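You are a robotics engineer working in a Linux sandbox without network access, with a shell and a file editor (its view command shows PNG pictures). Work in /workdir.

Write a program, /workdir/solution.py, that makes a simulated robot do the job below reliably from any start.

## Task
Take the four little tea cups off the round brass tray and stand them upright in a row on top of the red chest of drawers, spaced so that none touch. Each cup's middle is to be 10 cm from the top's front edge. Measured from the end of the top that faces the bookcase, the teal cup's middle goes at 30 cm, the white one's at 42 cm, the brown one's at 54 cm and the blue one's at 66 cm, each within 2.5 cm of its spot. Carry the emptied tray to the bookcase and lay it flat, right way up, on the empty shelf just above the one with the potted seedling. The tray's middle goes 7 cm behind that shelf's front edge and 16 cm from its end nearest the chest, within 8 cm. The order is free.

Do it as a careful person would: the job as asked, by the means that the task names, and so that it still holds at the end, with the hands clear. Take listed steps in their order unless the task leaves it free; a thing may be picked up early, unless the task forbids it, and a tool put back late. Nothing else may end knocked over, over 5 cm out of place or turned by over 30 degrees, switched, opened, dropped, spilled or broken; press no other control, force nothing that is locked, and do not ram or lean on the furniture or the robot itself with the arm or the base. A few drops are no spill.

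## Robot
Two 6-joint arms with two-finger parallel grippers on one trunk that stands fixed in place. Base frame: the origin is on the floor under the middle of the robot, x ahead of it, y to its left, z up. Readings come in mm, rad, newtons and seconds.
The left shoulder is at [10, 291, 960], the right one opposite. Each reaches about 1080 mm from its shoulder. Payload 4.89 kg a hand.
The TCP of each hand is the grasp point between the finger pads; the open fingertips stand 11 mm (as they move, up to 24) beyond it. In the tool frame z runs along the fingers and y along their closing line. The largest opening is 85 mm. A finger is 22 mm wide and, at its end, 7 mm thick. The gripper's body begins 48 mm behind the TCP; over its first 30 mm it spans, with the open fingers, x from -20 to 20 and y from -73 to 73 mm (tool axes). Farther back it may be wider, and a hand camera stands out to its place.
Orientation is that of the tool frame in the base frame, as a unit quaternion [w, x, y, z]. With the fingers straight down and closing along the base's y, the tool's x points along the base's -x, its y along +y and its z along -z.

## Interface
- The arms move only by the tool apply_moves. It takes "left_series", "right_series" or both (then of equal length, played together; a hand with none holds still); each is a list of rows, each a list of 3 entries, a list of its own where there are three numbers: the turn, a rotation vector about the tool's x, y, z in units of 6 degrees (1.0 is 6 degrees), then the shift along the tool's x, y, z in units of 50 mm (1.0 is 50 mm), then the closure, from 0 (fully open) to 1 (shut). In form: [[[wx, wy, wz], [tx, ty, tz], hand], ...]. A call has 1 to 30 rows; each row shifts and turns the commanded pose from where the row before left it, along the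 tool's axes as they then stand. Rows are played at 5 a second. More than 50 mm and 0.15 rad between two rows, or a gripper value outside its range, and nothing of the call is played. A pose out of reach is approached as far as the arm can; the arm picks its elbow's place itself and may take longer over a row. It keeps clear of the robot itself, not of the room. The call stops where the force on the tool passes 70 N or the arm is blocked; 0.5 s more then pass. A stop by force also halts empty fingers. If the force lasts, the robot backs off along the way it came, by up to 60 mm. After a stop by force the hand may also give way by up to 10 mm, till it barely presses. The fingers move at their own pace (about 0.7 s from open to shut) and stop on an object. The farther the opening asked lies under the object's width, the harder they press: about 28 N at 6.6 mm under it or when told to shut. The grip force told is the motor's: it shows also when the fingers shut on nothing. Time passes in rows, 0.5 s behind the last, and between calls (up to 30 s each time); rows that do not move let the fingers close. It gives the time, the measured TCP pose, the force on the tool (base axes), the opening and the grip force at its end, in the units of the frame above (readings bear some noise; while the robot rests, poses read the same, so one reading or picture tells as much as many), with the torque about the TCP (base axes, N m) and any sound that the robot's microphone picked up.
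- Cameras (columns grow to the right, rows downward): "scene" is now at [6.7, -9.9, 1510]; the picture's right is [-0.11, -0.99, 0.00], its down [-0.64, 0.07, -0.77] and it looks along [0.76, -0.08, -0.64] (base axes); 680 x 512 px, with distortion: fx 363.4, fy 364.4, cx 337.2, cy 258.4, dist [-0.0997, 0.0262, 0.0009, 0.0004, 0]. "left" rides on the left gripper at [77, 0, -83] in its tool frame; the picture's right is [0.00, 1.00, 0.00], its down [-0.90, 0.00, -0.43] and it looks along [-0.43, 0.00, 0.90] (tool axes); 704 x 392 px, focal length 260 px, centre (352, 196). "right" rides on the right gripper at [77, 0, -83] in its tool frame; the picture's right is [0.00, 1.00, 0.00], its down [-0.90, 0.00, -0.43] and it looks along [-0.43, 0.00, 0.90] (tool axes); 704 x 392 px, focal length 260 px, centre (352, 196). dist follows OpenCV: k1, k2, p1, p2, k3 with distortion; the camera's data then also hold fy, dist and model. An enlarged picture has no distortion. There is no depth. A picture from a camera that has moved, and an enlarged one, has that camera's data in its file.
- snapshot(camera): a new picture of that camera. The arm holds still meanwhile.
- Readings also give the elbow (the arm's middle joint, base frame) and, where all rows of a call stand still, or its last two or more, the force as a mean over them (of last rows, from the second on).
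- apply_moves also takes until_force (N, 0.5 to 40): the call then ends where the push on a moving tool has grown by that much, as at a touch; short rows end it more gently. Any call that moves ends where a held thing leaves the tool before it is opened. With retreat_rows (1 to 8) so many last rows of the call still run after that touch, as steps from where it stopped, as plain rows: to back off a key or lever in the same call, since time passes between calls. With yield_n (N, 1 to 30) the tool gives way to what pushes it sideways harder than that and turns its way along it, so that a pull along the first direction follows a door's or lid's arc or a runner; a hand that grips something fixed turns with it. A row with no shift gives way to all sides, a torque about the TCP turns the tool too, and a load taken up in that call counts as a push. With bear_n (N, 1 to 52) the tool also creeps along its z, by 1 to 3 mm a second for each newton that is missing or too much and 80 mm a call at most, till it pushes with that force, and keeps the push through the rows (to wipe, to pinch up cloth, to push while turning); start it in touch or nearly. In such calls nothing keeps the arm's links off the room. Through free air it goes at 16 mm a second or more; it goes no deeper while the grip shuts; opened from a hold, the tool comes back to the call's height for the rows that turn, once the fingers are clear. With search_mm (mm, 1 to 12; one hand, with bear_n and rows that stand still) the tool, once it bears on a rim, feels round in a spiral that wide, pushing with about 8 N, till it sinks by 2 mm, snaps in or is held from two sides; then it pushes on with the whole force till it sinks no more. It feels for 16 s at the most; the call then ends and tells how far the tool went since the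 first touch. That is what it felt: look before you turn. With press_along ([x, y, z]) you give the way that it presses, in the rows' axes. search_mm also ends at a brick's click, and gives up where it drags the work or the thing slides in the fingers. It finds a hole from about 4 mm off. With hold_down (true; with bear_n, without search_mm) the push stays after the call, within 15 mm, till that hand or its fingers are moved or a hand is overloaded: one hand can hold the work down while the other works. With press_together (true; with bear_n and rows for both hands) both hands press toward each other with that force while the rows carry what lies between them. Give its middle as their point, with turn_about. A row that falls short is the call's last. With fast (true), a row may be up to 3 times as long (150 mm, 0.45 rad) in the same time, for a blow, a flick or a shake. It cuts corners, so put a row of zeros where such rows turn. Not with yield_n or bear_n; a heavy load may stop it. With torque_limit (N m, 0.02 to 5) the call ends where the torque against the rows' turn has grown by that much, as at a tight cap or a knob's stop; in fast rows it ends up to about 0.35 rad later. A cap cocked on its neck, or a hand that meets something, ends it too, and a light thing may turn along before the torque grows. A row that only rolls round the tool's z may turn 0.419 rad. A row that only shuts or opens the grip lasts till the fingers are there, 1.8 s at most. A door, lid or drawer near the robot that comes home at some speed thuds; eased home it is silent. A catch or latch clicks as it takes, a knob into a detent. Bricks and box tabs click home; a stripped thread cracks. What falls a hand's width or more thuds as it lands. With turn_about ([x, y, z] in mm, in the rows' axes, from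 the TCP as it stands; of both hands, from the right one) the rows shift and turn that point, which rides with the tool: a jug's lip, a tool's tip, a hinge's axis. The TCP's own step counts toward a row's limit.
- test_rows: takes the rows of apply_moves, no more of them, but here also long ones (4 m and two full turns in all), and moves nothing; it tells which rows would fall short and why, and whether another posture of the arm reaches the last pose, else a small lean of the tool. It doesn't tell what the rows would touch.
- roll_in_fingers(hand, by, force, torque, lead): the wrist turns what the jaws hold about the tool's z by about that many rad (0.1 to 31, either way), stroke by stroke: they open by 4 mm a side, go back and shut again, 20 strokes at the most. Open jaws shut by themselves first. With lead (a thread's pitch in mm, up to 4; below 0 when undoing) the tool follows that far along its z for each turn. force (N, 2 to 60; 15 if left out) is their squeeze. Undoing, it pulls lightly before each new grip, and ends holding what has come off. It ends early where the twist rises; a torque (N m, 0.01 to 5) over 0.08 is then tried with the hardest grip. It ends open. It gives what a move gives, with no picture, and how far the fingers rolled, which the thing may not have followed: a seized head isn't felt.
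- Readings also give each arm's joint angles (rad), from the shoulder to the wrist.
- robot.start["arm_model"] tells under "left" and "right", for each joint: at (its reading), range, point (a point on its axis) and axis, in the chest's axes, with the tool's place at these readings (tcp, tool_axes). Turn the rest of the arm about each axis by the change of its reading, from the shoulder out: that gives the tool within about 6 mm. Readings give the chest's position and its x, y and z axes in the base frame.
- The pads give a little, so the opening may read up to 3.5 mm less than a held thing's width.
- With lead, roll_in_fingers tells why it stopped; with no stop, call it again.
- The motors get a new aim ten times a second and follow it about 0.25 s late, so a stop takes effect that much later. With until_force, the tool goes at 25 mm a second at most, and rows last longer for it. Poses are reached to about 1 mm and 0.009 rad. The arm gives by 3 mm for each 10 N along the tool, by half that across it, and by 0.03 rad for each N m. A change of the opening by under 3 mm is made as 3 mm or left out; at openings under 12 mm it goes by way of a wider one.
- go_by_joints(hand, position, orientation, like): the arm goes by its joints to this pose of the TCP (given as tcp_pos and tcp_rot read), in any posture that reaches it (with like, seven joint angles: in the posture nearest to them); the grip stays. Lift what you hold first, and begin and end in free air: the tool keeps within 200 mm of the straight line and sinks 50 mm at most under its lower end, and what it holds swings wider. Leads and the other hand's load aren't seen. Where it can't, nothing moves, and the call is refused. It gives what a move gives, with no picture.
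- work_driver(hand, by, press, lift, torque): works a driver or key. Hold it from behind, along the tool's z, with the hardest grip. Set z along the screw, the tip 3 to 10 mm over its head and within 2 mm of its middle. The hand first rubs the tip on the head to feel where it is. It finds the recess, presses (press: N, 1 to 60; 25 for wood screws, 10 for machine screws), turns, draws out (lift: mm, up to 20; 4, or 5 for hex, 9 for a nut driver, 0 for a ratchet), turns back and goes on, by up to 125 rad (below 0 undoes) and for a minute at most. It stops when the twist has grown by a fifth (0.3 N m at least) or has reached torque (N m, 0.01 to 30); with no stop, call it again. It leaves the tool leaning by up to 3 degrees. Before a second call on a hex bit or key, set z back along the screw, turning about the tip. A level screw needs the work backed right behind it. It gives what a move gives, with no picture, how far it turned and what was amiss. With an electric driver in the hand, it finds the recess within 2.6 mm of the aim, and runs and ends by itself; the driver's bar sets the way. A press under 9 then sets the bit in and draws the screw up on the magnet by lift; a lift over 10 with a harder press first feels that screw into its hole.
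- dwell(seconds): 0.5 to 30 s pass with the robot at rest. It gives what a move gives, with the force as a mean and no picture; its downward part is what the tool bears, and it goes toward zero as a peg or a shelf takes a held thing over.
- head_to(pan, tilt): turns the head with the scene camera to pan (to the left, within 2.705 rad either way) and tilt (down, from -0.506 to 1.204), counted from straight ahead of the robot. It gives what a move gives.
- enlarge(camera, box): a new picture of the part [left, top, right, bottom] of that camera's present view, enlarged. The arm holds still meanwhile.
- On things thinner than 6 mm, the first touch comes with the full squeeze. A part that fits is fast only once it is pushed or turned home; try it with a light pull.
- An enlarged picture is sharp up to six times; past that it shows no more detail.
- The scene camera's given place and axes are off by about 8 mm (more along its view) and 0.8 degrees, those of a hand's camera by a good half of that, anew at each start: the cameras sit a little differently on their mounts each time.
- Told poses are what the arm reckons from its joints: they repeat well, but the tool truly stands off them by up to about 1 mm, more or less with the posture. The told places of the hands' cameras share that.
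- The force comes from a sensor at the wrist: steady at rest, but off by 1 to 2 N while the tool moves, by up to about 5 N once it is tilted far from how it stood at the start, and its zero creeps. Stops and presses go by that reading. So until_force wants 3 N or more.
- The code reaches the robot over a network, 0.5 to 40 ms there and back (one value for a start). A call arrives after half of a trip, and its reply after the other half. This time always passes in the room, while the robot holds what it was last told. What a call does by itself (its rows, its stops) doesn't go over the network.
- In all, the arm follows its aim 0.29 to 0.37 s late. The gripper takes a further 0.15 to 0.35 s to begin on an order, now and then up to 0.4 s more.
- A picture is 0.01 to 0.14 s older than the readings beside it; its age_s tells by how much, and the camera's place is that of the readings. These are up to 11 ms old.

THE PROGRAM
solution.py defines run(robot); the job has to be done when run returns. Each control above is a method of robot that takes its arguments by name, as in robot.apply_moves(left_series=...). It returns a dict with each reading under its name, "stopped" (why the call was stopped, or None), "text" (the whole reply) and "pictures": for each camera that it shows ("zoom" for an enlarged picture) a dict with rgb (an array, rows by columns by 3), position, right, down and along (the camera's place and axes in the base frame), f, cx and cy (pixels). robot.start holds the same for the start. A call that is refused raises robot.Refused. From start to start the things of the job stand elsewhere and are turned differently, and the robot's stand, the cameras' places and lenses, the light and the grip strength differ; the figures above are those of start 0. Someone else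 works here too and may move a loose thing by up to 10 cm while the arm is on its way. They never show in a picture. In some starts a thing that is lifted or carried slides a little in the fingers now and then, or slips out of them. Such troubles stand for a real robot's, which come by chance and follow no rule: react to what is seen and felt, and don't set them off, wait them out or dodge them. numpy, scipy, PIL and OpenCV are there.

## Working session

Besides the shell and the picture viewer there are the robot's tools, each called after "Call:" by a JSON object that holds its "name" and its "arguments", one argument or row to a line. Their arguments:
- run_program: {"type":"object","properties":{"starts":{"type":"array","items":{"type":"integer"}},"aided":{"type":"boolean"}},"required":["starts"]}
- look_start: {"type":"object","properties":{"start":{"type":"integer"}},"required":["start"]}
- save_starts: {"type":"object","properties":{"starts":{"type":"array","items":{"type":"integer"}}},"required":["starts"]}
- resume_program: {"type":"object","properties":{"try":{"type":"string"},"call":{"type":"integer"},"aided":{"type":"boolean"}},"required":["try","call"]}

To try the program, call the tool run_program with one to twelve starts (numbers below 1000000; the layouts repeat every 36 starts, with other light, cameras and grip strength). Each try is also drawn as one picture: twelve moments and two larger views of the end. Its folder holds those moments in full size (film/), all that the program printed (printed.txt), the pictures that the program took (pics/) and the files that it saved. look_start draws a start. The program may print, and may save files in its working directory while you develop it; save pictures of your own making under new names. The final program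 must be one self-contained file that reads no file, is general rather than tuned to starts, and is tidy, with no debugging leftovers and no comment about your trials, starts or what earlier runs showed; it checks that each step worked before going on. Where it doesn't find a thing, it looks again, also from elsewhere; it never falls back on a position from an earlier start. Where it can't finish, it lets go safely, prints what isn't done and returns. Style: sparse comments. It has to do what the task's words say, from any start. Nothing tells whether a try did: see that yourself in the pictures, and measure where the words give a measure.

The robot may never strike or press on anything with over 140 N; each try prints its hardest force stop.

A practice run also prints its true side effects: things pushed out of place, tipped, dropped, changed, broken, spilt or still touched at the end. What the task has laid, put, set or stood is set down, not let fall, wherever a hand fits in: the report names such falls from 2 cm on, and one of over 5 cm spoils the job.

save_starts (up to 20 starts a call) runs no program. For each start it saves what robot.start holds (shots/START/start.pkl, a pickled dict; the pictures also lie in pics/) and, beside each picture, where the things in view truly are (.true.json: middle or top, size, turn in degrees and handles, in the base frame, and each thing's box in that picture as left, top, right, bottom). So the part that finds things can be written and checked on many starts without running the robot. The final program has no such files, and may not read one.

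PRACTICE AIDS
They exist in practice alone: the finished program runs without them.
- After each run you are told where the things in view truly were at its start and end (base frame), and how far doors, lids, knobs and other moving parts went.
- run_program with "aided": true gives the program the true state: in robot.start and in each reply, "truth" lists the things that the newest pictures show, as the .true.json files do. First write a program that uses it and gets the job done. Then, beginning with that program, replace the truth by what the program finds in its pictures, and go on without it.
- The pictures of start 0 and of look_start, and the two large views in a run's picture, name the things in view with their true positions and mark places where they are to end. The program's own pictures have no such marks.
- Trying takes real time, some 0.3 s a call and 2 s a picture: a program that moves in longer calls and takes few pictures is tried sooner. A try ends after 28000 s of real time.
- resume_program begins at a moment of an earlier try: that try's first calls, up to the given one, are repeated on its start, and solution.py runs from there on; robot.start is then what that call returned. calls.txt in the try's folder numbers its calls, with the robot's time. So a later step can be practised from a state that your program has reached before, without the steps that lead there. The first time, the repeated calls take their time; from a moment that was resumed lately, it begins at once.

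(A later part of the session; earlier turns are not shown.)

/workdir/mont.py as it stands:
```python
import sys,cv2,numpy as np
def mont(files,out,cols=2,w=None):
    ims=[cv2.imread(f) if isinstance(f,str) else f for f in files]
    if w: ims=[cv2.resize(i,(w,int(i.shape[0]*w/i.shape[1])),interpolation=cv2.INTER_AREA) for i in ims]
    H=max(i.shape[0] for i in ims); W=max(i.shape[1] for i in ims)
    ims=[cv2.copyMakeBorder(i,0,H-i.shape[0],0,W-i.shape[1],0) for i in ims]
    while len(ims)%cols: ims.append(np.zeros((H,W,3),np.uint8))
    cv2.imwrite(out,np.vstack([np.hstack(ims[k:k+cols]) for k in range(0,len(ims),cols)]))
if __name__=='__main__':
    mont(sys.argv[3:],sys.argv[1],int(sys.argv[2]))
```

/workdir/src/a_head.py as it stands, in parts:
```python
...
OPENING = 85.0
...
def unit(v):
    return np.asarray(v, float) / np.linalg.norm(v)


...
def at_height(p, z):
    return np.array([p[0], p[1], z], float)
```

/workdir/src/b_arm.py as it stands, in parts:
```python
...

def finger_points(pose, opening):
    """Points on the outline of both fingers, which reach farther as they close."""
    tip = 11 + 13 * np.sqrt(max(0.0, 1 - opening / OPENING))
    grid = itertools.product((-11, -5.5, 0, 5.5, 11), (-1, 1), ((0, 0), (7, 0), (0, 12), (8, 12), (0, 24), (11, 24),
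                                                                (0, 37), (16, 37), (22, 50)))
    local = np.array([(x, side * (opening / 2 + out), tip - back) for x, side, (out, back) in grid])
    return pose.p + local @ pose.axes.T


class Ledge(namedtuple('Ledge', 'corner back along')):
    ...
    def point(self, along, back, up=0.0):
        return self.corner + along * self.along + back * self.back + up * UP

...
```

View /workdir/pics/a.png

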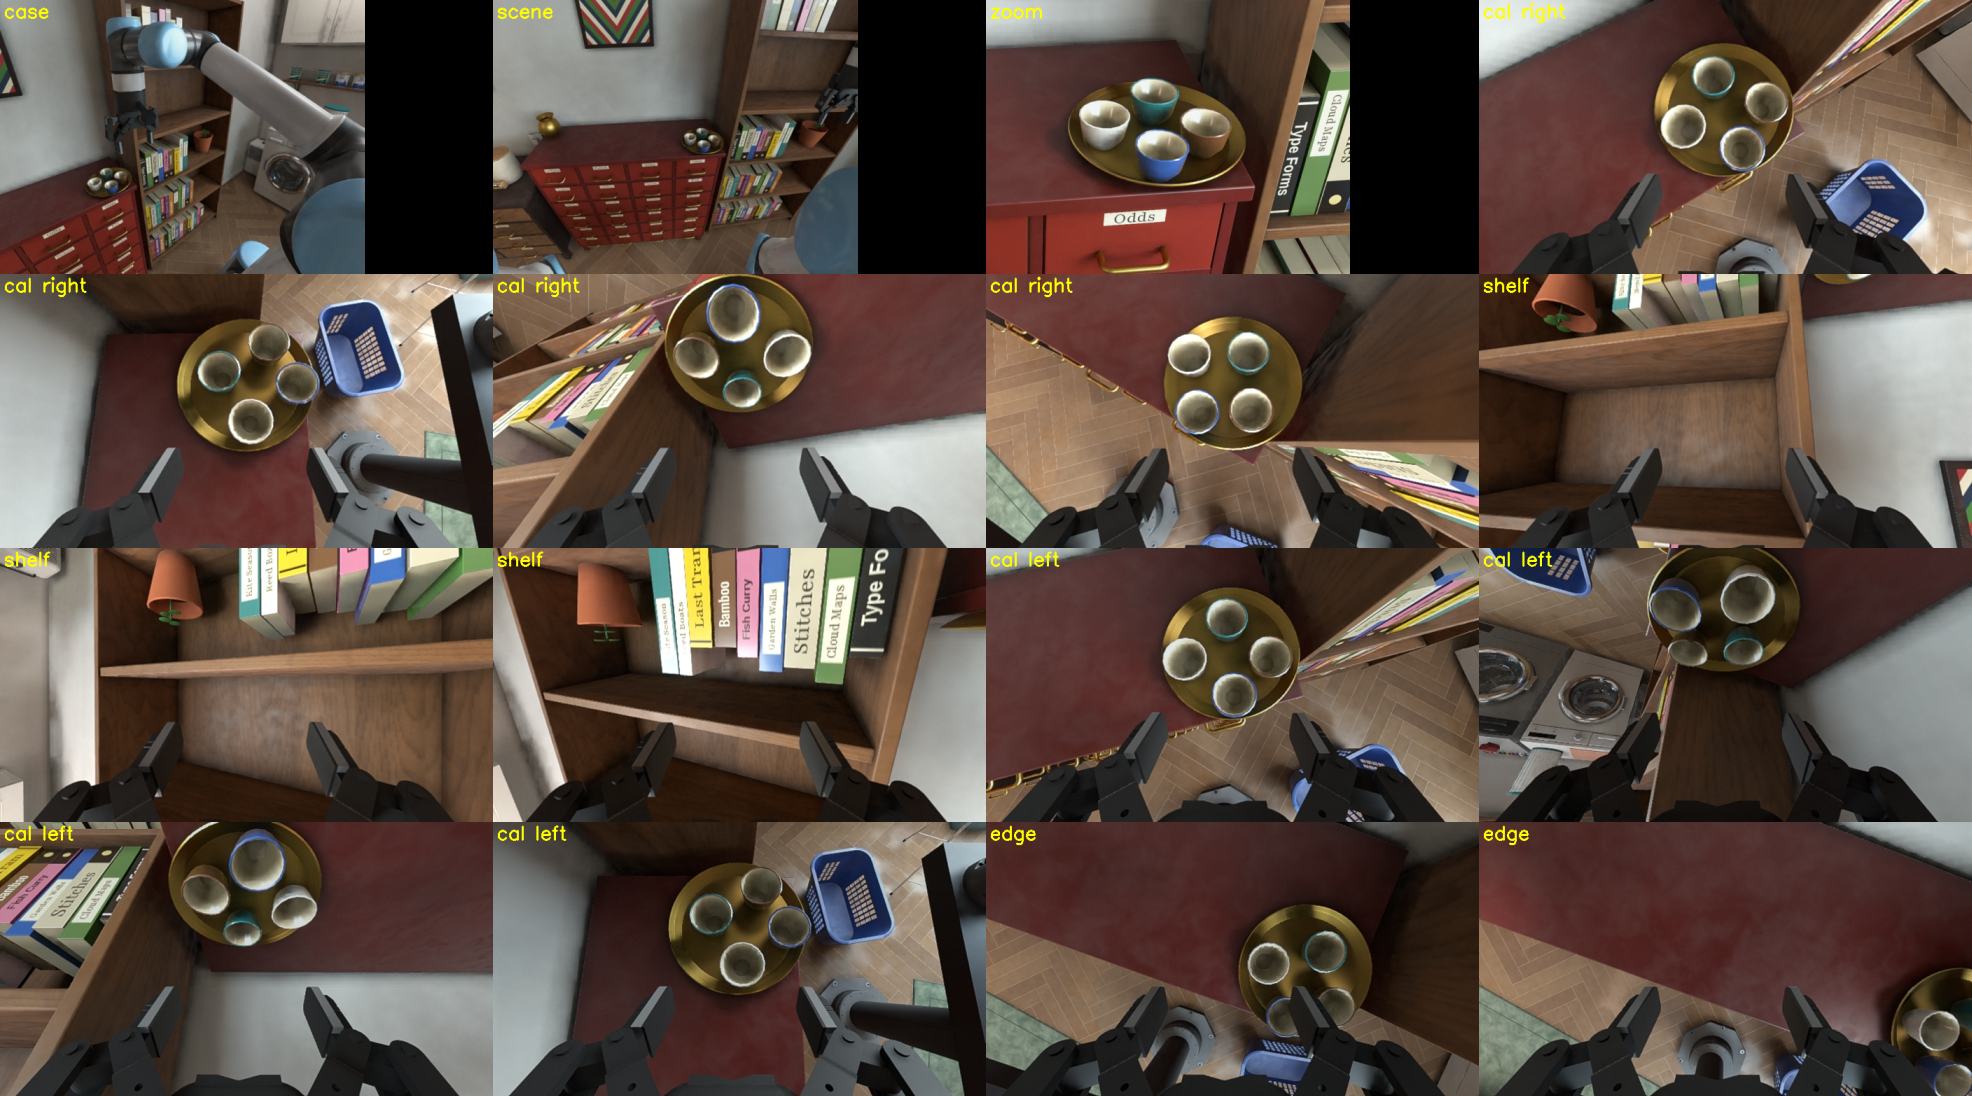

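```bash
cd /workdir; cat > src/d_view.py <<'E'

class View:
    """One picture with its camera; mount is the found error of a hand camera's place."""

    LENS = np.array([77.0, 0.0, -83.0])
    LENS_AXES = np.array([[0, 1, 0], [-0.9025, 0, -0.4307], [-0.4307, 0, 0.9025]]).T

    def __init__(self, picture, opening=None, mount=None):
        self.rgb = np.ascontiguousarray(picture['rgb'][..., :3]).astype(np.float32)
        self.focal = np.array([picture['f'], picture.get('fy') or picture['f']])
        self.middle = np.array([picture['cx'], picture['cy']])
        self.dist = np.zeros(5) if picture.get('dist') is None else np.array(picture['dist'], float)
        self.told = (np.array(picture['position'], float),
                     Rotation.from_matrix(np.array([picture[k] for k in ('right', 'down', 'along')]).T).as_matrix())
        self.opening = opening
        self.remount(np.zeros(6) if mount is None else mount)

    def remount(self, mount):
        position, axes = self.told
        self.position = position + axes @ mount[:3]
        self.axes = axes @ Rotation.from_rotvec(mount[3:]).as_matrix()

    def project(self, points):
        """Pixels of the points, and whether they are in sight."""
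        local = (points - self.position) @ self.axes
        depth = np.maximum(local[..., 2], 1e-3)
        x, y = np.clip(local[..., 0] / depth, -1.6, 1.6), np.clip(local[..., 1] / depth, -1.6, 1.6)
        k1, k2, p1, p2, k3 = self.dist
        r2 = x * x + y * y
        gain = 1 + r2 * (k1 + r2 * (k2 + r2 * k3))
        uv = np.stack([x * gain + 2 * p1 * x * y + p2 * (r2 + 2 * x * x),
                       y * gain + p1 * (r2 + 2 * y * y) + 2 * p2 * x * y], -1) * self.focal + self.middle
        size = np.array(self.rgb.shape[1::-1])
        seen = (local[..., 2] > 20) & np.all((uv > 2) & (uv < size - 3), axis=-1)
        if self.opening is not None:
            seen &= ~self.behind_fingers(local)
        return uv, seen

    def behind_fingers(self, local):
        rays = local @ self.LENS_AXES.T
        hidden = np.zeros(rays.shape[:-1], bool)
        for face in (14.0, 0.0, -14.0):
            share = (face - self.LENS[0]) / np.minimum(rays[..., 0], -1e-6)
            out = np.abs(share * rays[..., 1]) - self.opening / 2
            back = fingertip(self.opening) + 9 - (self.LENS[2] + share * rays[..., 2])
            hidden |= (share < 1) & (back > 0) & ((out > -5) & (out < 15 + 0.8 * back) | (back > 68))
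        return hidden

    def sample(self, points):
        """Colours at a grid of points, and whether they are in sight."""
        uv, seen = self.project(points)
        uv = (uv - 0.5).astype(np.float32)
        return cv2.remap(self.rgb, uv[..., 0], uv[..., 1], cv2.INTER_LINEAR, borderMode=cv2.BORDER_REPLICATE), seen

    def ray(self, pixel):
        matrix = np.array([[self.focal[0], 0, self.middle[0]], [0, self.focal[1], self.middle[1]], [0, 0, 1]])
        x, y = cv2.undistortPoints(np.array([[pixel]], float), matrix, self.dist).ravel()
        return unit(self.axes @ [x, y, 1])

    def on_level(self, pixel, z):
        ray = self.ray(pixel)
        return self.position + ray * (z - self.position[2]) / ray[2]

    def slide(self, point, z):
        """The point at height z that hides the given one or is hidden by it."""
        return self.position + (point - self.position) * (z - self.position[2]) / (point[2] - self.position[2])


def tone(rgb):
    return np.log(rgb + 16.0)


def hue_saturation_value(rgb):
    return np.moveaxis(cv2.cvtColor(rgb / 255.0, cv2.COLOR_RGB2HSV), -1, 0)


def level_grid(centre, half, step):
    x, y = np.meshgrid(*(np.arange(-h, h + step / 2, step) for h in np.broadcast_to(half, 2)), indexing='ij')
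    return centre + np.stack([x, y, np.zeros_like(x)], -1)


def circle_grid(centre, radii, count=72, axes=np.eye(3)):
    angle = np.linspace(0, 2 * np.pi, count, endpoint=False)
    spokes = np.c_[np.cos(angle), np.sin(angle)] @ axes[:, :2].T
    return centre + spokes[:, None] * np.asarray(radii, float)[None, :, None]


def ring_votes(view, grid, step, radius):
    """For each point of a flat grid, the share of a circle round it that lies on edges."""
    rgb, seen = view.sample(grid)
    shade = tone(rgb)
    slope = sum((ndimage.gaussian_filter(shade[..., c], 1.0, order=(1, 0))
                 + 1j * ndimage.gaussian_filter(shade[..., c], 1.0, order=(0, 1))) ** 2 for c in range(3))
    slope *= ndimage.binary_erosion(seen) / (np.abs(slope) + 0.07 ** 2)
    n = int(radius / step) + 5
    offset = (np.arange(-n, n + 1)[:, None] + 1j * np.arange(-n, n + 1)) * step
    ring = np.exp(-0.5 * ((np.abs(offset) - radius) / (1.2 * step)) ** 2)
    kernel = ring / ring.sum() * np.exp(2j * np.angle(offset))
    return sum(cv2.filter2D(part(slope).astype(np.float32), -1, part(kernel).astype(np.float32),
                            borderType=cv2.BORDER_CONSTANT) for part in (np.real, np.imag))


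def peaks(values, floor, spacing, count):
    best = (values == ndimage.maximum_filter(values, spacing)) & (values > floor)
    return sorted(zip(*np.nonzero(best)), key=lambda index: -values[index])[:count]

E
python3 - <<'E'
s=open('/workdir/src/b_arm.py').read()
s=s.replace('''def finger_points(pose, opening):
    """Points on the outline of both fingers, which reach farther as they close."""
    tip = 11 + 13 * np.sqrt(max(0.0, 1 - opening / OPENING))
''','''def fingertip(opening):
    """How far the fingers reach beyond the grasp point; they stretch as they close."""
    return 11 + 13 * np.sqrt(max(0.0, 1 - opening / OPENING))


def finger_points(pose, opening):
    """Points on the outline of both fingers."""
    tip = fingertip(opening)
''')
open('/workdir/src/b_arm.py','w').write(s)
E
cat > ld.py <<'E'
import pickle,glob,time,sys,os
from mont import mont
def src(*names):
    return ''.join(open(f'/workdir/src/{n}.py').read() for n in names)
def data(pattern='runs/010_start*'):
    for d in sorted(glob.glob('/workdir/'+pattern),key=lambda d:int(d.split('start')[-1])):
        log,things=pickle.load(open(d+'/log.pkl','rb'))
        yield int(d.split('start')[-1]),log,things
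def named(things,n): return [t for t in things if n in t['name']]
E
cat > t1.py <<'E'
from ld import *
exec(src('a_head','b_arm','d_view'))
rows=[]
for s,log,things in data():
    if s not in (5,9,13,22): continue
    tray=np.array(named(things,'tray')[0]['centre'])
    for tag,p,t in [log[2],log[3],log[4],log[-4]]:
        v=View(p,None if tag=='zoom' else 85)
        g=level_grid(at_height(tray,998),130,1.0)
        votes=ring_votes(v,g,1.0,29.8)
        pk=peaks(votes,0.1,25,6)
        print(s,tag,[round(float(votes[i]),2) for i in pk])
        row=[]
        for i in sorted(pk[:4]):
            rgb,seen=v.sample(circle_grid(g[i],np.arange(20,40,.3),220))
            rgb[~seen]=(255,0,255); rgb[::6,[int((28.3-20)/.3),int((30.7-20)/.3)]]=(255,0,0)
            row.append(cv2.resize(rgb.transpose(1,0,2)[::-1,:,::-1],(440,67)))
        rows.append(np.hstack(row))
cv2.imwrite('pics/a.png',np.vstack(rows).astype(np.uint8))
E
python3 t1.py
```

```text
5 zoom [0.91, 0.9, 0.86, 0.85, 0.38, 0.37]
5 cal right [0.89, 0.86, 0.83, 0.79, 0.26, 0.23]
5 cal right [0.87, 0.86, 0.8, 0.79, 0.23, 0.21]
5 cal left [0.9, 0.9, 0.88, 0.84, 0.28, 0.24]
9 zoom [0.89, 0.88, 0.85, 0.8, 0.34, 0.27]
9 cal right [0.86, 0.84, 0.82, 0.77, 0.26, 0.22]
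9 cal right [0.87, 0.86, 0.82, 0.77, 0.25, 0.19]
9 cal left [0.86, 0.86, 0.82, 0.82, 0.27, 0.17]
13 zoom [0.9, 0.89, 0.86, 0.8, 0.35, 0.3]
13 cal right [0.91, 0.9, 0.88, 0.84, 0.23, 0.23]
13 cal right [0.9, 0.89, 0.81, 0.63, 0.36, 0.3]
13 cal left [0.91, 0.86, 0.84, 0.83, 0.34, 0.26]
22 zoom [0.9, 0.87, 0.85, 0.82, 0.44, 0.34]
22 cal right [0.89, 0.88, 0.81, 0.79, 0.25, 0.22]
22 cal right [0.86, 0.85, 0.84, 0.74, 0.25, 0.21]
22 cal left [0.91, 0.89, 0.85, 0.83, 0.25, 0.21]
```

View /workdir/pics/a.png

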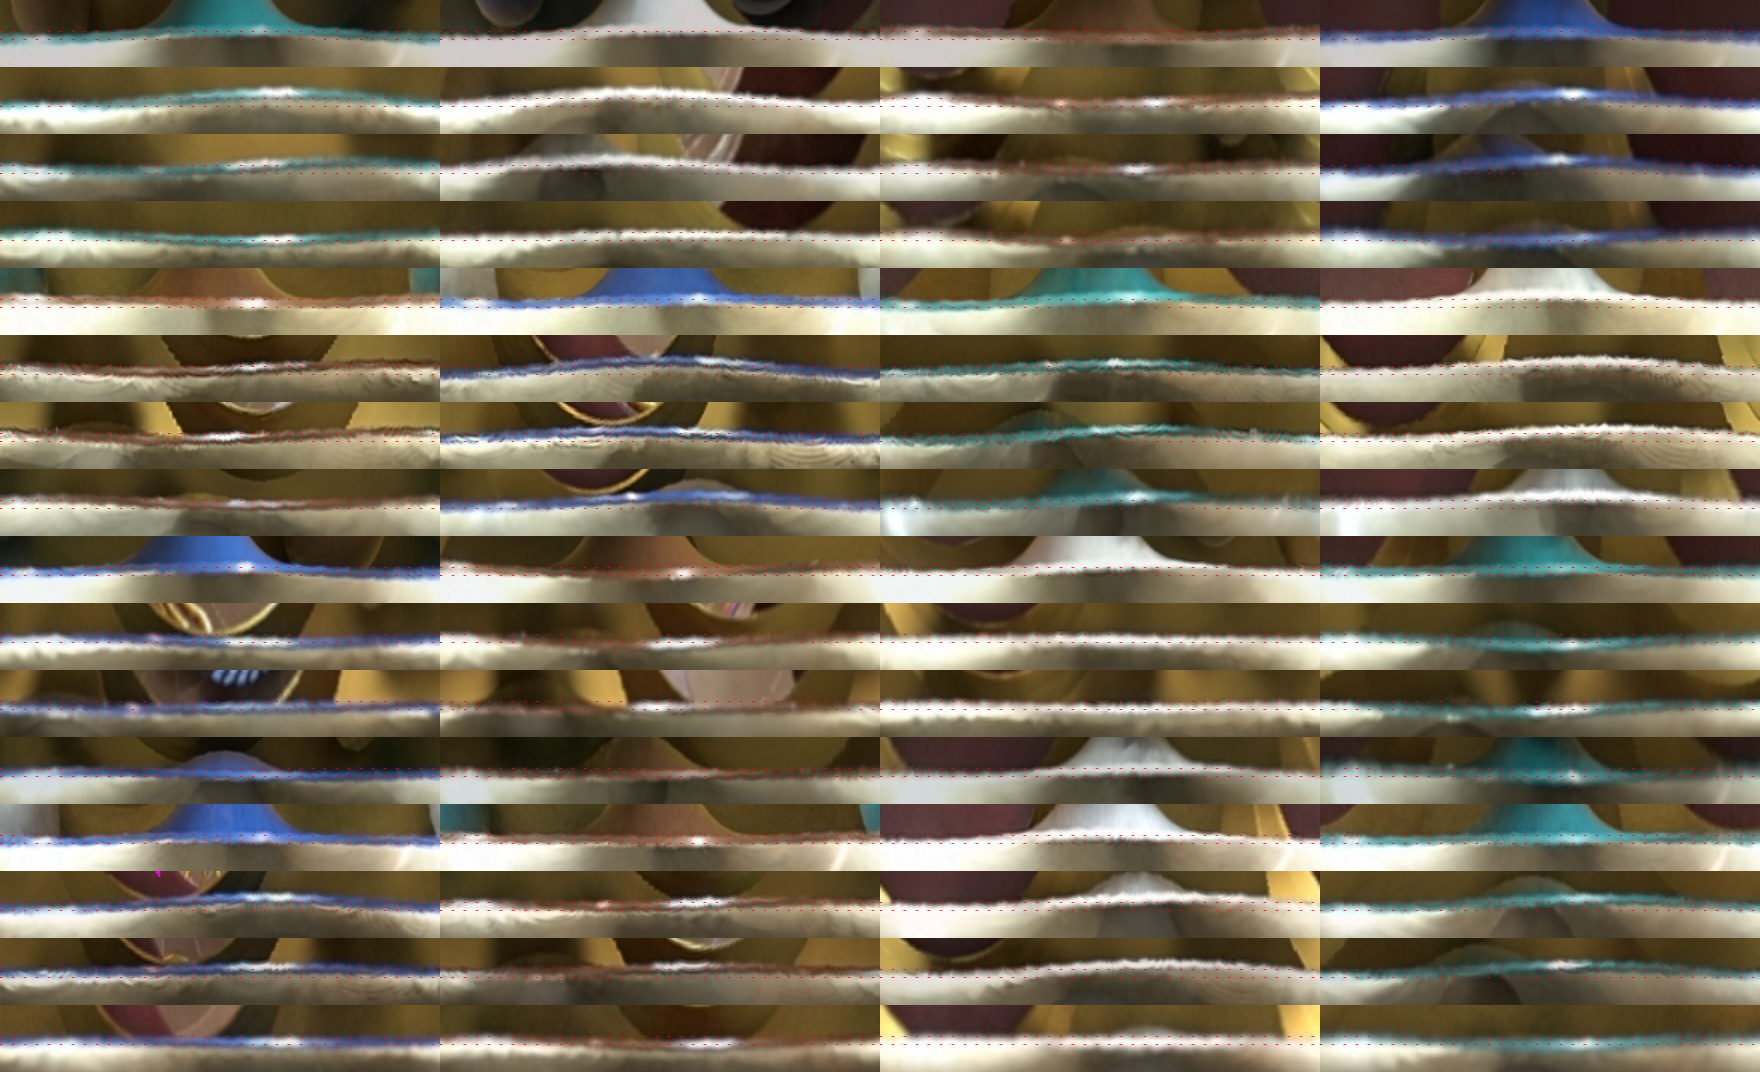

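```bash
cd /workdir && ls -la . src runs | head -120 && cat mk.sh && cat src/a_head.py src/b_arm.py
```

```text
.:
total 92
drwxr-xr-x  7 agent agent  4096 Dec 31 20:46 .
drwxr-xr-x 22 root  root   4096 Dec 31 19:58 ..
-rw-r--r--  1 agent agent  2080 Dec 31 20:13 devlib.py
-rw-r--r--  1 agent agent  1013 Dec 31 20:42 fake.py
-rw-r--r--  1 agent agent   443 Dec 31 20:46 ld.py
-rw-r--r--  1 agent agent    43 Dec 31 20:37 mk.sh
-rw-r--r--  1 agent agent   610 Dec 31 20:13 mont.py
drwxr-xr-x  2 agent agent  4096 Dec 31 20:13 pics
-rw-r--r--  1 agent agent  1515 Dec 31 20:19 prog.py
drwxr-xr-x 26 agent agent  4096 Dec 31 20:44 runs
drwxr-xr-x 40 agent agent  4096 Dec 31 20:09 shots
-rw-r--r--  1 agent agent 14922 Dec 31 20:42 solution.py
drwxr-xr-x  2 agent agent  4096 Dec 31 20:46 src
drwxr-xr-x  3 agent agent  4096 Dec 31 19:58 start0
-rw-r--r--  1 agent agent   848 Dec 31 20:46 t1.py
-rw-r--r--  1 agent agent   210 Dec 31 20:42 t_fake.py
-rw-r--r--  1 agent agent   655 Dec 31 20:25 t_ik.py
-rw-r--r--  1 agent agent   865 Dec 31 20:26 t_plan.py
-rw-r--r--  1 agent agent  1071 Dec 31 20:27 t_plan2.py
-rw-r--r--  1 agent agent   833 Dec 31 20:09 tab.py

runs:
total 104
drwxr-xr-x 26 agent agent 4096 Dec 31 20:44 .
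drwxr-xr-x  7 agent agent 4096 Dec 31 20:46 ..
drwxr-xr-x  3 agent agent 4096 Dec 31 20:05 002_start1
drwxr-xr-x  4 agent agent 4096 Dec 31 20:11 004_start0
drwxr-xr-x  4 agent agent 4096 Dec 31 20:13 005_start0
drwxr-xr-x  4 agent agent 4096 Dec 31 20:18 006_start0
drwxr-xr-x  4 agent agent 4096 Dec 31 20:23 007_start0
drwxr-xr-x  4 agent agent 4096 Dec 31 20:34 008_start1
drwxr-xr-x  4 agent agent 4096 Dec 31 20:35 008_start2
drwxr-xr-x  4 agent agent 4096 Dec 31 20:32 008_start3
drwxr-xr-x  4 agent agent 4096 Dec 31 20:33 008_start4
drwxr-xr-x  4 agent agent 4096 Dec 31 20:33 008_start5
drwxr-xr-x  4 agent agent 4096 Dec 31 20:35 008_start6
drwxr-xr-x  4 agent agent 4096 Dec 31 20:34 008_start7
drwxr-xr-x  4 agent agent 4096 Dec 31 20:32 008_start8
drwxr-xr-x  4 agent agent 4096 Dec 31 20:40 009_start6
drwxr-xr-x  4 agent agent 4096 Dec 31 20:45 010_start0
drwxr-xr-x  4 agent agent 4096 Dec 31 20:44 010_start10
drwxr-xr-x  4 agent agent 4096 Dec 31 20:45 010_start12
drwxr-xr-x  4 agent agent 4096 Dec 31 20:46 010_start13
drwxr-xr-x  4 agent agent 4096 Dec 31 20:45 010_start14
drwxr-xr-x  4 agent agent 4096 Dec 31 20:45 010_start16
drwxr-xr-x  4 agent agent 4096 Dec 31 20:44 010_start22
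drwxr-xr-x  4 agent agent 4096 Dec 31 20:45 010_start5
drwxr-xr-x  4 agent agent 4096 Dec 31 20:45 010_start6
drwxr-xr-x  4 agent agent 4096 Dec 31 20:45 010_start9

src:
total 56
drwxr-xr-x 2 agent agent 4096 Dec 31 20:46 .
drwxr-xr-x 7 agent agent 4096 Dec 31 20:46 ..
-rw-r--r-- 1 agent agent 1090 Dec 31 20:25 a_head.py
-rw-r--r-- 1 agent agent 5439 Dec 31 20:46 b_arm.py
-rw-r--r-- 1 agent agent 5312 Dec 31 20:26 c_move.py
-rw-r--r-- 1 agent agent 3190 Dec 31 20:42 collect.py
-rw-r--r-- 1 agent agent 5086 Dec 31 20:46 d_view.py
-rw-r--r-- 1 agent agent  582 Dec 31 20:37 exp.py
-rw-r--r-- 1 agent agent 8594 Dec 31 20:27 proto.py
cd /workdir/src; cat "$@" > ../solution.py
"""Stands four tea cups in a row on the red chest and shelves their brass tray."""
import itertools
from collections import namedtuple

import cv2
import numpy as np
from scipy import ndimage
from scipy.optimize import least_squares, linear_sum_assignment
from scipy.spatial.transform import Rotation

# Lengths are in mm, angles in degrees unless said otherwise.
SPOT_ALONG = {'teal': 300, 'white': 420, 'brown': 540, 'blue': 660}
SPOT_BACK = 100
TRAY_ALONG, TRAY_BACK = 160, 70

CUP_R, CUP_H = 31.0, 43.0
TRAY_R, TRAY_H, TRAY_FLOOR = 110.0, 19.0, 5.0
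OPENING = 85.0
UP = np.array([0.0, 0.0, 1.0])


class Trouble(Exception):
    """A step did not work."""


def unit(v):
    return np.asarray(v, float) / np.linalg.norm(v)


def heading(az):
    return np.array([np.cos(np.radians(az)), np.sin(np.radians(az)), 0.0])


def bearing(v):
    return float(np.degrees(np.arctan2(v[1], v[0])))


def wrap(angle):
    return (angle + 180.0) % 360.0 - 180.0


def gap(a, b):
    return float(np.hypot(a[0] - b[0], a[1] - b[1]))


def at_height(p, z):
    return np.array([p[0], p[1], z], float)


class Pose(namedtuple('Pose', 'p az tilt roll', defaults=(0.0,))):
    """The fingers lean from straight down by tilt towards az, and roll about themselves."""

    @property
    def axes(self):
        u, t, r = heading(self.az), np.radians(self.tilt), np.radians(self.roll)
        z = u * np.sin(t) - UP * np.cos(t)
        x = -u * np.cos(t) - UP * np.sin(t)
        y = np.array([-u[1], u[0], 0.0])
        return np.array([x * np.cos(r) + y * np.sin(r), y * np.cos(r) - x * np.sin(r), z]).T

    def moved(self, shift):
        return self._replace(p=self.p + shift)

    def backed(self, distance):
        return self.moved(-distance * self.axes[:, 2])


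def between(a, b, step=40.0, turn=7.0):
    swing = abs(b.az - a.az) + abs(b.tilt - a.tilt) + abs(b.roll - a.roll)
    n = max(1, int(np.ceil(max(np.linalg.norm(b.p - a.p) / step, swing / turn))))
    return [Pose(*(u + (v - u) * i / n for u, v in zip(a, b))) for i in range(1, n + 1)]


class Arm:
    """Closed-form kinematics of one arm in its elbow-up posture."""

    def __init__(self, start, hand):
        model = start['arm_model'][hand]
        self.flip = np.array([1.0, -1.0 if hand == 'left' else 1.0, 1.0])
        origin = np.array(start['chest position'])
        point = (np.array(model['point']) + origin) * self.flip
        tcp = (np.array(model['tcp']) + origin) * self.flip
        q1 = model['at'][0]
        side = np.array([-np.sin(q1), np.cos(q1), 0.0])
        in_plane = lambda v: np.linalg.norm(v - side * (v @ side))
        self.base = point[0]
        self.upper, self.fore = in_plane(point[3] - point[1]), in_plane(point[4] - point[3])
        self.offset = (point[5] - point[0]) @ side
        wrist = point[5] + unit(np.array(model['axis'][5]) * self.flip) * (
            (tcp - point[5]) @ unit(np.array(model['axis'][5]) * self.flip))
        self.link, self.reach = np.linalg.norm(wrist - point[5]), np.linalg.norm(tcp - wrist)
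        self.limits = np.delete(np.array(model['range']), 2, axis=0)

    def solve(self, pose):
        """Joint angles (rad) and spheres round the links, or None if the pose is awkward."""
        axes = pose.axes
        p, x, z = pose.p * self.flip, axes[:, 0] * self.flip, axes[:, 2] * self.flip
        wrist = p - self.reach * z
        d = wrist - self.base
        rho = np.hypot(d[0], d[1])
        if rho < self.offset + 60:
            return None
        q1 = np.arctan2(d[1], d[0]) - np.arcsin(self.offset / rho)
        u, n = np.array([np.cos(q1), np.sin(q1), 0]), np.array([-np.sin(q1), np.cos(q1), 0])
        lean = np.arctan2(z @ u, -z[2])
        link = u * np.cos(lean) + UP * np.sin(lean)
        knee = wrist - self.link * link
        h, v = (knee - self.base) @ u, knee[2] - self.base[2]
        bend = (h * h + v * v - self.upper ** 2 - self.fore ** 2) / (2 * self.upper * self.fore)
        if not -0.93 < bend < 0.93 or abs(z @ n) > 0.94:
            return None
        q3 = np.arccos(bend)
        q2 = np.arctan2(h, v) - np.arctan2(self.fore * np.sin(q3), self.upper + self.fore * bend)
        across = link[[2, 0, 1]] * z[[1, 2, 0]] - link[[1, 2, 0]] * z[[2, 0, 1]]
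        q = np.array([q1, q2, q3, lean + q2 + q3, np.pi / 2 - np.arcsin(z @ n),
                      np.arctan2(-across @ x, -link @ x)])
        if np.any(q < self.limits[:, 0] + 0.1) or np.any(q > self.limits[:, 1] - 0.1):
            return None
        elbow = self.base + self.upper * (u * np.sin(q2) + UP * np.cos(q2))
        cuff = knee - self.offset * n
        rods = [(elbow, elbow + self.offset * n, 65), (elbow, cuff, 52), (cuff - 15 * n, knee, 50),
                (knee - 15 * link, wrist, 48), (wrist - 15 * z, p - 110 * z, 46)]
        s = np.linspace(0, 1, 6)[:, None]
        spheres = [np.c_[(a + (b - a) * s) * self.flip, np.full(6, r)] for a, b, r in rods]
        return q, np.vstack(spheres + [hand_spheres(pose.p, axes)])


HAND_SPHERES = np.array([(0, y, -68, 22) for y in (-52, -26, 0, 26, 52)]
                        + [(0, y, -95, 35) for y in (-30, 30)]
                        + [(77, 0, -88, 25), (50, 0, -105, 22)], float)


def hand_spheres(p, axes):
    return np.c_[p + HAND_SPHERES[:, :3] @ axes.T, HAND_SPHERES[:, 3]]


def fingertip(opening):
    """How far the fingers reach beyond the grasp point; they stretch as they close."""
    return 11 + 13 * np.sqrt(max(0.0, 1 - opening / OPENING))


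def finger_points(pose, opening):
    """Points on the outline of both fingers."""
    tip = fingertip(opening)
    grid = itertools.product((-11, -5.5, 0, 5.5, 11), (-1, 1), ((0, 0), (7, 0), (0, 12), (8, 12), (0, 24), (11, 24),
                                                                (0, 37), (16, 37), (22, 50)))
    local = np.array([(x, side * (opening / 2 + out), tip - back) for x, side, (out, back) in grid])
    return pose.p + local @ pose.axes.T


class Ledge(namedtuple('Ledge', 'corner back along')):
    """A level board: a front corner, the way to its back and the way along its front."""

    def point(self, along, back, up=0.0):
        return self.corner + along * self.along + back * self.back + up * UP

    def local(self, points):
        return (np.asarray(points)[..., :3] - self.corner) @ np.array([self.along, self.back, UP]).T


def box_distance(points, low, high):
    outside = np.maximum(np.asarray(low) - points, points - np.asarray(high))
    return np.linalg.norm(np.maximum(outside, 0), axis=-1) + np.minimum(outside.max(-1), 0)
```

```bash
cd /workdir && cat src/c_move.py src/d_view.py
```

```text
def closure(opening):
    return float(np.clip(1 - opening / OPENING, 0, 1))


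class Body:
    """Moves the hands along paths that keep clear of the furniture found so far."""

    def __init__(self, robot):
        self.robot, self.state = robot, robot.start
        self.arms = {hand: Arm(robot.start, hand) for hand in ('left', 'right')}
        self.aim, self.grip = {}, {}
        self.chest = self.shelf = None
        for hand in self.arms:
            self.aim[hand] = self.measured_pose(hand)
            self.grip[hand] = closure(self.width(hand))

    def tool(self, hand):
        w, x, y, z = self.state[hand + '_tcp_rot']
        return np.array(self.state[hand + '_tcp_pos'], float), Rotation.from_quat([x, y, z, w]).as_matrix()

    def measured_pose(self, hand):
        p, axes = self.tool(hand)
        tilt = float(np.degrees(np.arccos(np.clip(-axes[2, 2], -1, 1))))
        if tilt < 3:
            return Pose(p, bearing(-axes[:, 0]), 0.0)
        az = bearing(axes[:, 2])
        x = Pose(p, az, tilt).axes.T @ axes[:, 0]
        return Pose(p, az, tilt, bearing(x))

    def width(self, hand):
        return self.state[hand + '_gripper_width']

    def force(self, hand):
        return np.array(self.state[hand + '_wrist_force'], float)

    def room(self, spheres):
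        """How far the spheres stay from the chest, the wall behind it and the bookcase."""
        far, distances = 3000, [np.full(len(spheres), 500.0)]
        if self.chest:
            local = self.chest.local(spheres)
            distances += [box_distance(local, (0, 0, -far), (far, far, 0)),
                          box_distance(local, (0, -30, -far), (far, far, -85)), 330 - local[:, 1]]
        if self.shelf:
            distances.append(box_distance(self.shelf.local(spheres), (-25, -5, -far), (far, far, far)))
        return float(np.min(np.min(distances, axis=0) - spheres[:, 3]))

    def clearance(self, hand, poses):
        least, last = np.inf, None
        for pose in poses:
            solved = self.arms[hand].solve(pose)
            if solved is None or (last is not None and np.abs(solved[0] - last).max() > 1.0):
                return -np.inf
            least, last = min(least, self.room(solved[1])), solved[0]
        return least

    def play(self, hand, poses, **options):
        """Follows the poses; gives the reason if the robot stopped short."""
        for first in range(0, len(poses), 30):
            p, axes = self.tool(hand)
            rows, part = [], poses[first:first + 30]
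            for pose in part:
                turn = Rotation.from_matrix(axes.T @ pose.axes).as_rotvec()
                shift = axes.T @ (pose.p - p)
                turn *= min(1.0, 0.148 / max(np.linalg.norm(turn), 1e-9))
                shift *= min(1.0, 49.5 / max(np.linalg.norm(shift), 1e-9))
                rows.append([(turn / np.radians(6)).tolist(), (shift / 50).tolist(), self.grip[hand]])
                p, axes = p + axes @ shift, axes @ Rotation.from_rotvec(turn).as_matrix()
            self.state = self.robot.apply_moves(**{hand + '_series': rows}, **options)
            p = self.tool(hand)[0]
            if self.state['stopped'] or np.linalg.norm(p - part[-1].p) > 12:
                self.aim[hand] = min([self.aim[hand]] + part, key=lambda pose: np.linalg.norm(pose.p - p)
                                     + 100 * np.linalg.norm(pose.axes - self.tool(hand)[1]))._replace(p=p)
                return self.state['stopped'] or 'the arm fell short'
            self.aim[hand] = part[-1]
        return None

    def line(self, hand, goal, step=40.0, turn=7.0, **options):
        start = self.aim[hand]
        goal = goal._replace(az=start.az + wrap(goal.az - start.az))
        return self.play(hand, between(start, goal, step, turn), **options)

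    def jaws(self, hand, opening):
        self.grip[hand] = closure(opening)
        self.state = self.robot.apply_moves(**{hand + '_series': [[[0, 0, 0], [0, 0, 0], self.grip[hand]]]})

    def route(self, hand, goal, start=None, step=40.0):
        """A free path to the goal, direct or by way of a point nearer the arm."""
        start = start or self.aim[hand]
        margin = min(20.0, self.clearance(hand, [start]) - 3, self.clearance(hand, [goal]) - 3)
        base = self.arms[hand].base * self.arms[hand].flip
        turn = wrap(goal.az - start.az)
        for inward, swing in itertools.product((0, 0.15, 0.3), (turn, turn - np.copysign(360, turn))):
            end = goal._replace(az=start.az + swing)
            vias = []
            if inward:
                vias = [pose.moved(inward * at_height(base - pose.p, 0) + 30 * UP) for pose in (start, end)]
            corners = [start] + vias + [end]
            path = [pose for a, b in zip(corners, corners[1:]) for pose in between(a, b, step)]
            if self.clearance(hand, path) > max(margin, -20):
                return path
        return None

    def travel(self, hand, goal):
        path = self.route(hand, goal)
        stop = self.play(hand, path) if path else 'no free way'
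        if stop:
            raise Trouble(f'the {hand} hand did not get to {np.round(goal.p)}: {stop}')

    def park(self, hand):
        side = 1 if hand == 'left' else -1
        self.travel(hand, Pose(np.array([380.0, 520.0 * side, 1280.0]), 0.0, 0.0))


class View:
    """One picture with its camera; mount is the found error of a hand camera's place."""

    LENS = np.array([77.0, 0.0, -83.0])
    LENS_AXES = np.array([[0, 1, 0], [-0.9025, 0, -0.4307], [-0.4307, 0, 0.9025]]).T

    def __init__(self, picture, opening=None, mount=None):
        self.rgb = np.ascontiguousarray(picture['rgb'][..., :3]).astype(np.float32)
        self.focal = np.array([picture['f'], picture.get('fy') or picture['f']])
        self.middle = np.array([picture['cx'], picture['cy']])
        self.dist = np.zeros(5) if picture.get('dist') is None else np.array(picture['dist'], float)
        self.told = (np.array(picture['position'], float),
                     Rotation.from_matrix(np.array([picture[k] for k in ('right', 'down', 'along')]).T).as_matrix())
        self.opening = opening
        self.remount(np.zeros(6) if mount is None else mount)

    def remount(self, mount):
        position, axes = self.told
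        self.position = position + axes @ mount[:3]
        self.axes = axes @ Rotation.from_rotvec(mount[3:]).as_matrix()

    def project(self, points):
        """Pixels of the points, and whether they are in sight."""
        local = (points - self.position) @ self.axes
        depth = np.maximum(local[..., 2], 1e-3)
        x, y = np.clip(local[..., 0] / depth, -1.6, 1.6), np.clip(local[..., 1] / depth, -1.6, 1.6)
        k1, k2, p1, p2, k3 = self.dist
        r2 = x * x + y * y
        gain = 1 + r2 * (k1 + r2 * (k2 + r2 * k3))
        uv = np.stack([x * gain + 2 * p1 * x * y + p2 * (r2 + 2 * x * x),
                       y * gain + p1 * (r2 + 2 * y * y) + 2 * p2 * x * y], -1) * self.focal + self.middle
        size = np.array(self.rgb.shape[1::-1])
        seen = (local[..., 2] > 20) & np.all((uv > 2) & (uv < size - 3), axis=-1)
        if self.opening is not None:
            seen &= ~self.behind_fingers(local)
        return uv, seen

    def behind_fingers(self, local):
        rays = local @ self.LENS_AXES.T
        hidden = np.zeros(rays.shape[:-1], bool)
        for face in (14.0, 0.0, -14.0):
            share = (face - self.LENS[0]) / np.minimum(rays[..., 0], -1e-6)
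            out = np.abs(share * rays[..., 1]) - self.opening / 2
            back = fingertip(self.opening) + 9 - (self.LENS[2] + share * rays[..., 2])
            hidden |= (share < 1) & (back > 0) & ((out > -5) & (out < 15 + 0.8 * back) | (back > 68))
        return hidden

    def sample(self, points):
        """Colours at a grid of points, and whether they are in sight."""
        uv, seen = self.project(points)
        uv = (uv - 0.5).astype(np.float32)
        return cv2.remap(self.rgb, uv[..., 0], uv[..., 1], cv2.INTER_LINEAR, borderMode=cv2.BORDER_REPLICATE), seen

    def ray(self, pixel):
        matrix = np.array([[self.focal[0], 0, self.middle[0]], [0, self.focal[1], self.middle[1]], [0, 0, 1]])
        x, y = cv2.undistortPoints(np.array([[pixel]], float), matrix, self.dist).ravel()
        return unit(self.axes @ [x, y, 1])

    def on_level(self, pixel, z):
        ray = self.ray(pixel)
        return self.position + ray * (z - self.position[2]) / ray[2]

    def slide(self, point, z):
        """The point at height z that hides the given one or is hidden by it."""
        return self.position + (point - self.position) * (z - self.position[2]) / (point[2] - self.position[2])


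def tone(rgb):
    return np.log(rgb + 16.0)


def hue_saturation_value(rgb):
    return np.moveaxis(cv2.cvtColor(rgb / 255.0, cv2.COLOR_RGB2HSV), -1, 0)


def level_grid(centre, half, step):
    x, y = np.meshgrid(*(np.arange(-h, h + step / 2, step) for h in np.broadcast_to(half, 2)), indexing='ij')
    return centre + np.stack([x, y, np.zeros_like(x)], -1)


def circle_grid(centre, radii, count=72, axes=np.eye(3)):
    angle = np.linspace(0, 2 * np.pi, count, endpoint=False)
    spokes = np.c_[np.cos(angle), np.sin(angle)] @ axes[:, :2].T
    return centre + spokes[:, None] * np.asarray(radii, float)[None, :, None]


def ring_votes(view, grid, step, radius):
    """For each point of a flat grid, the share of a circle round it that lies on edges."""
    rgb, seen = view.sample(grid)
    shade = tone(rgb)
    slope = sum((ndimage.gaussian_filter(shade[..., c], 1.0, order=(1, 0))
                 + 1j * ndimage.gaussian_filter(shade[..., c], 1.0, order=(0, 1))) ** 2 for c in range(3))
    slope *= ndimage.binary_erosion(seen) / (np.abs(slope) + 0.07 ** 2)
    n = int(radius / step) + 5
    offset = (np.arange(-n, n + 1)[:, None] + 1j * np.arange(-n, n + 1)) * step
    ring = np.exp(-0.5 * ((np.abs(offset) - radius) / (1.2 * step)) ** 2)
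    kernel = ring / ring.sum() * np.exp(2j * np.angle(offset))
    return sum(cv2.filter2D(part(slope).astype(np.float32), -1, part(kernel).astype(np.float32),
                            borderType=cv2.BORDER_CONSTANT) for part in (np.real, np.imag))


def peaks(values, floor, spacing, count):
    best = (values == ndimage.maximum_filter(values, spacing)) & (values > floor)
    return sorted(zip(*np.nonzero(best)), key=lambda index: -values[index])[:count]
```

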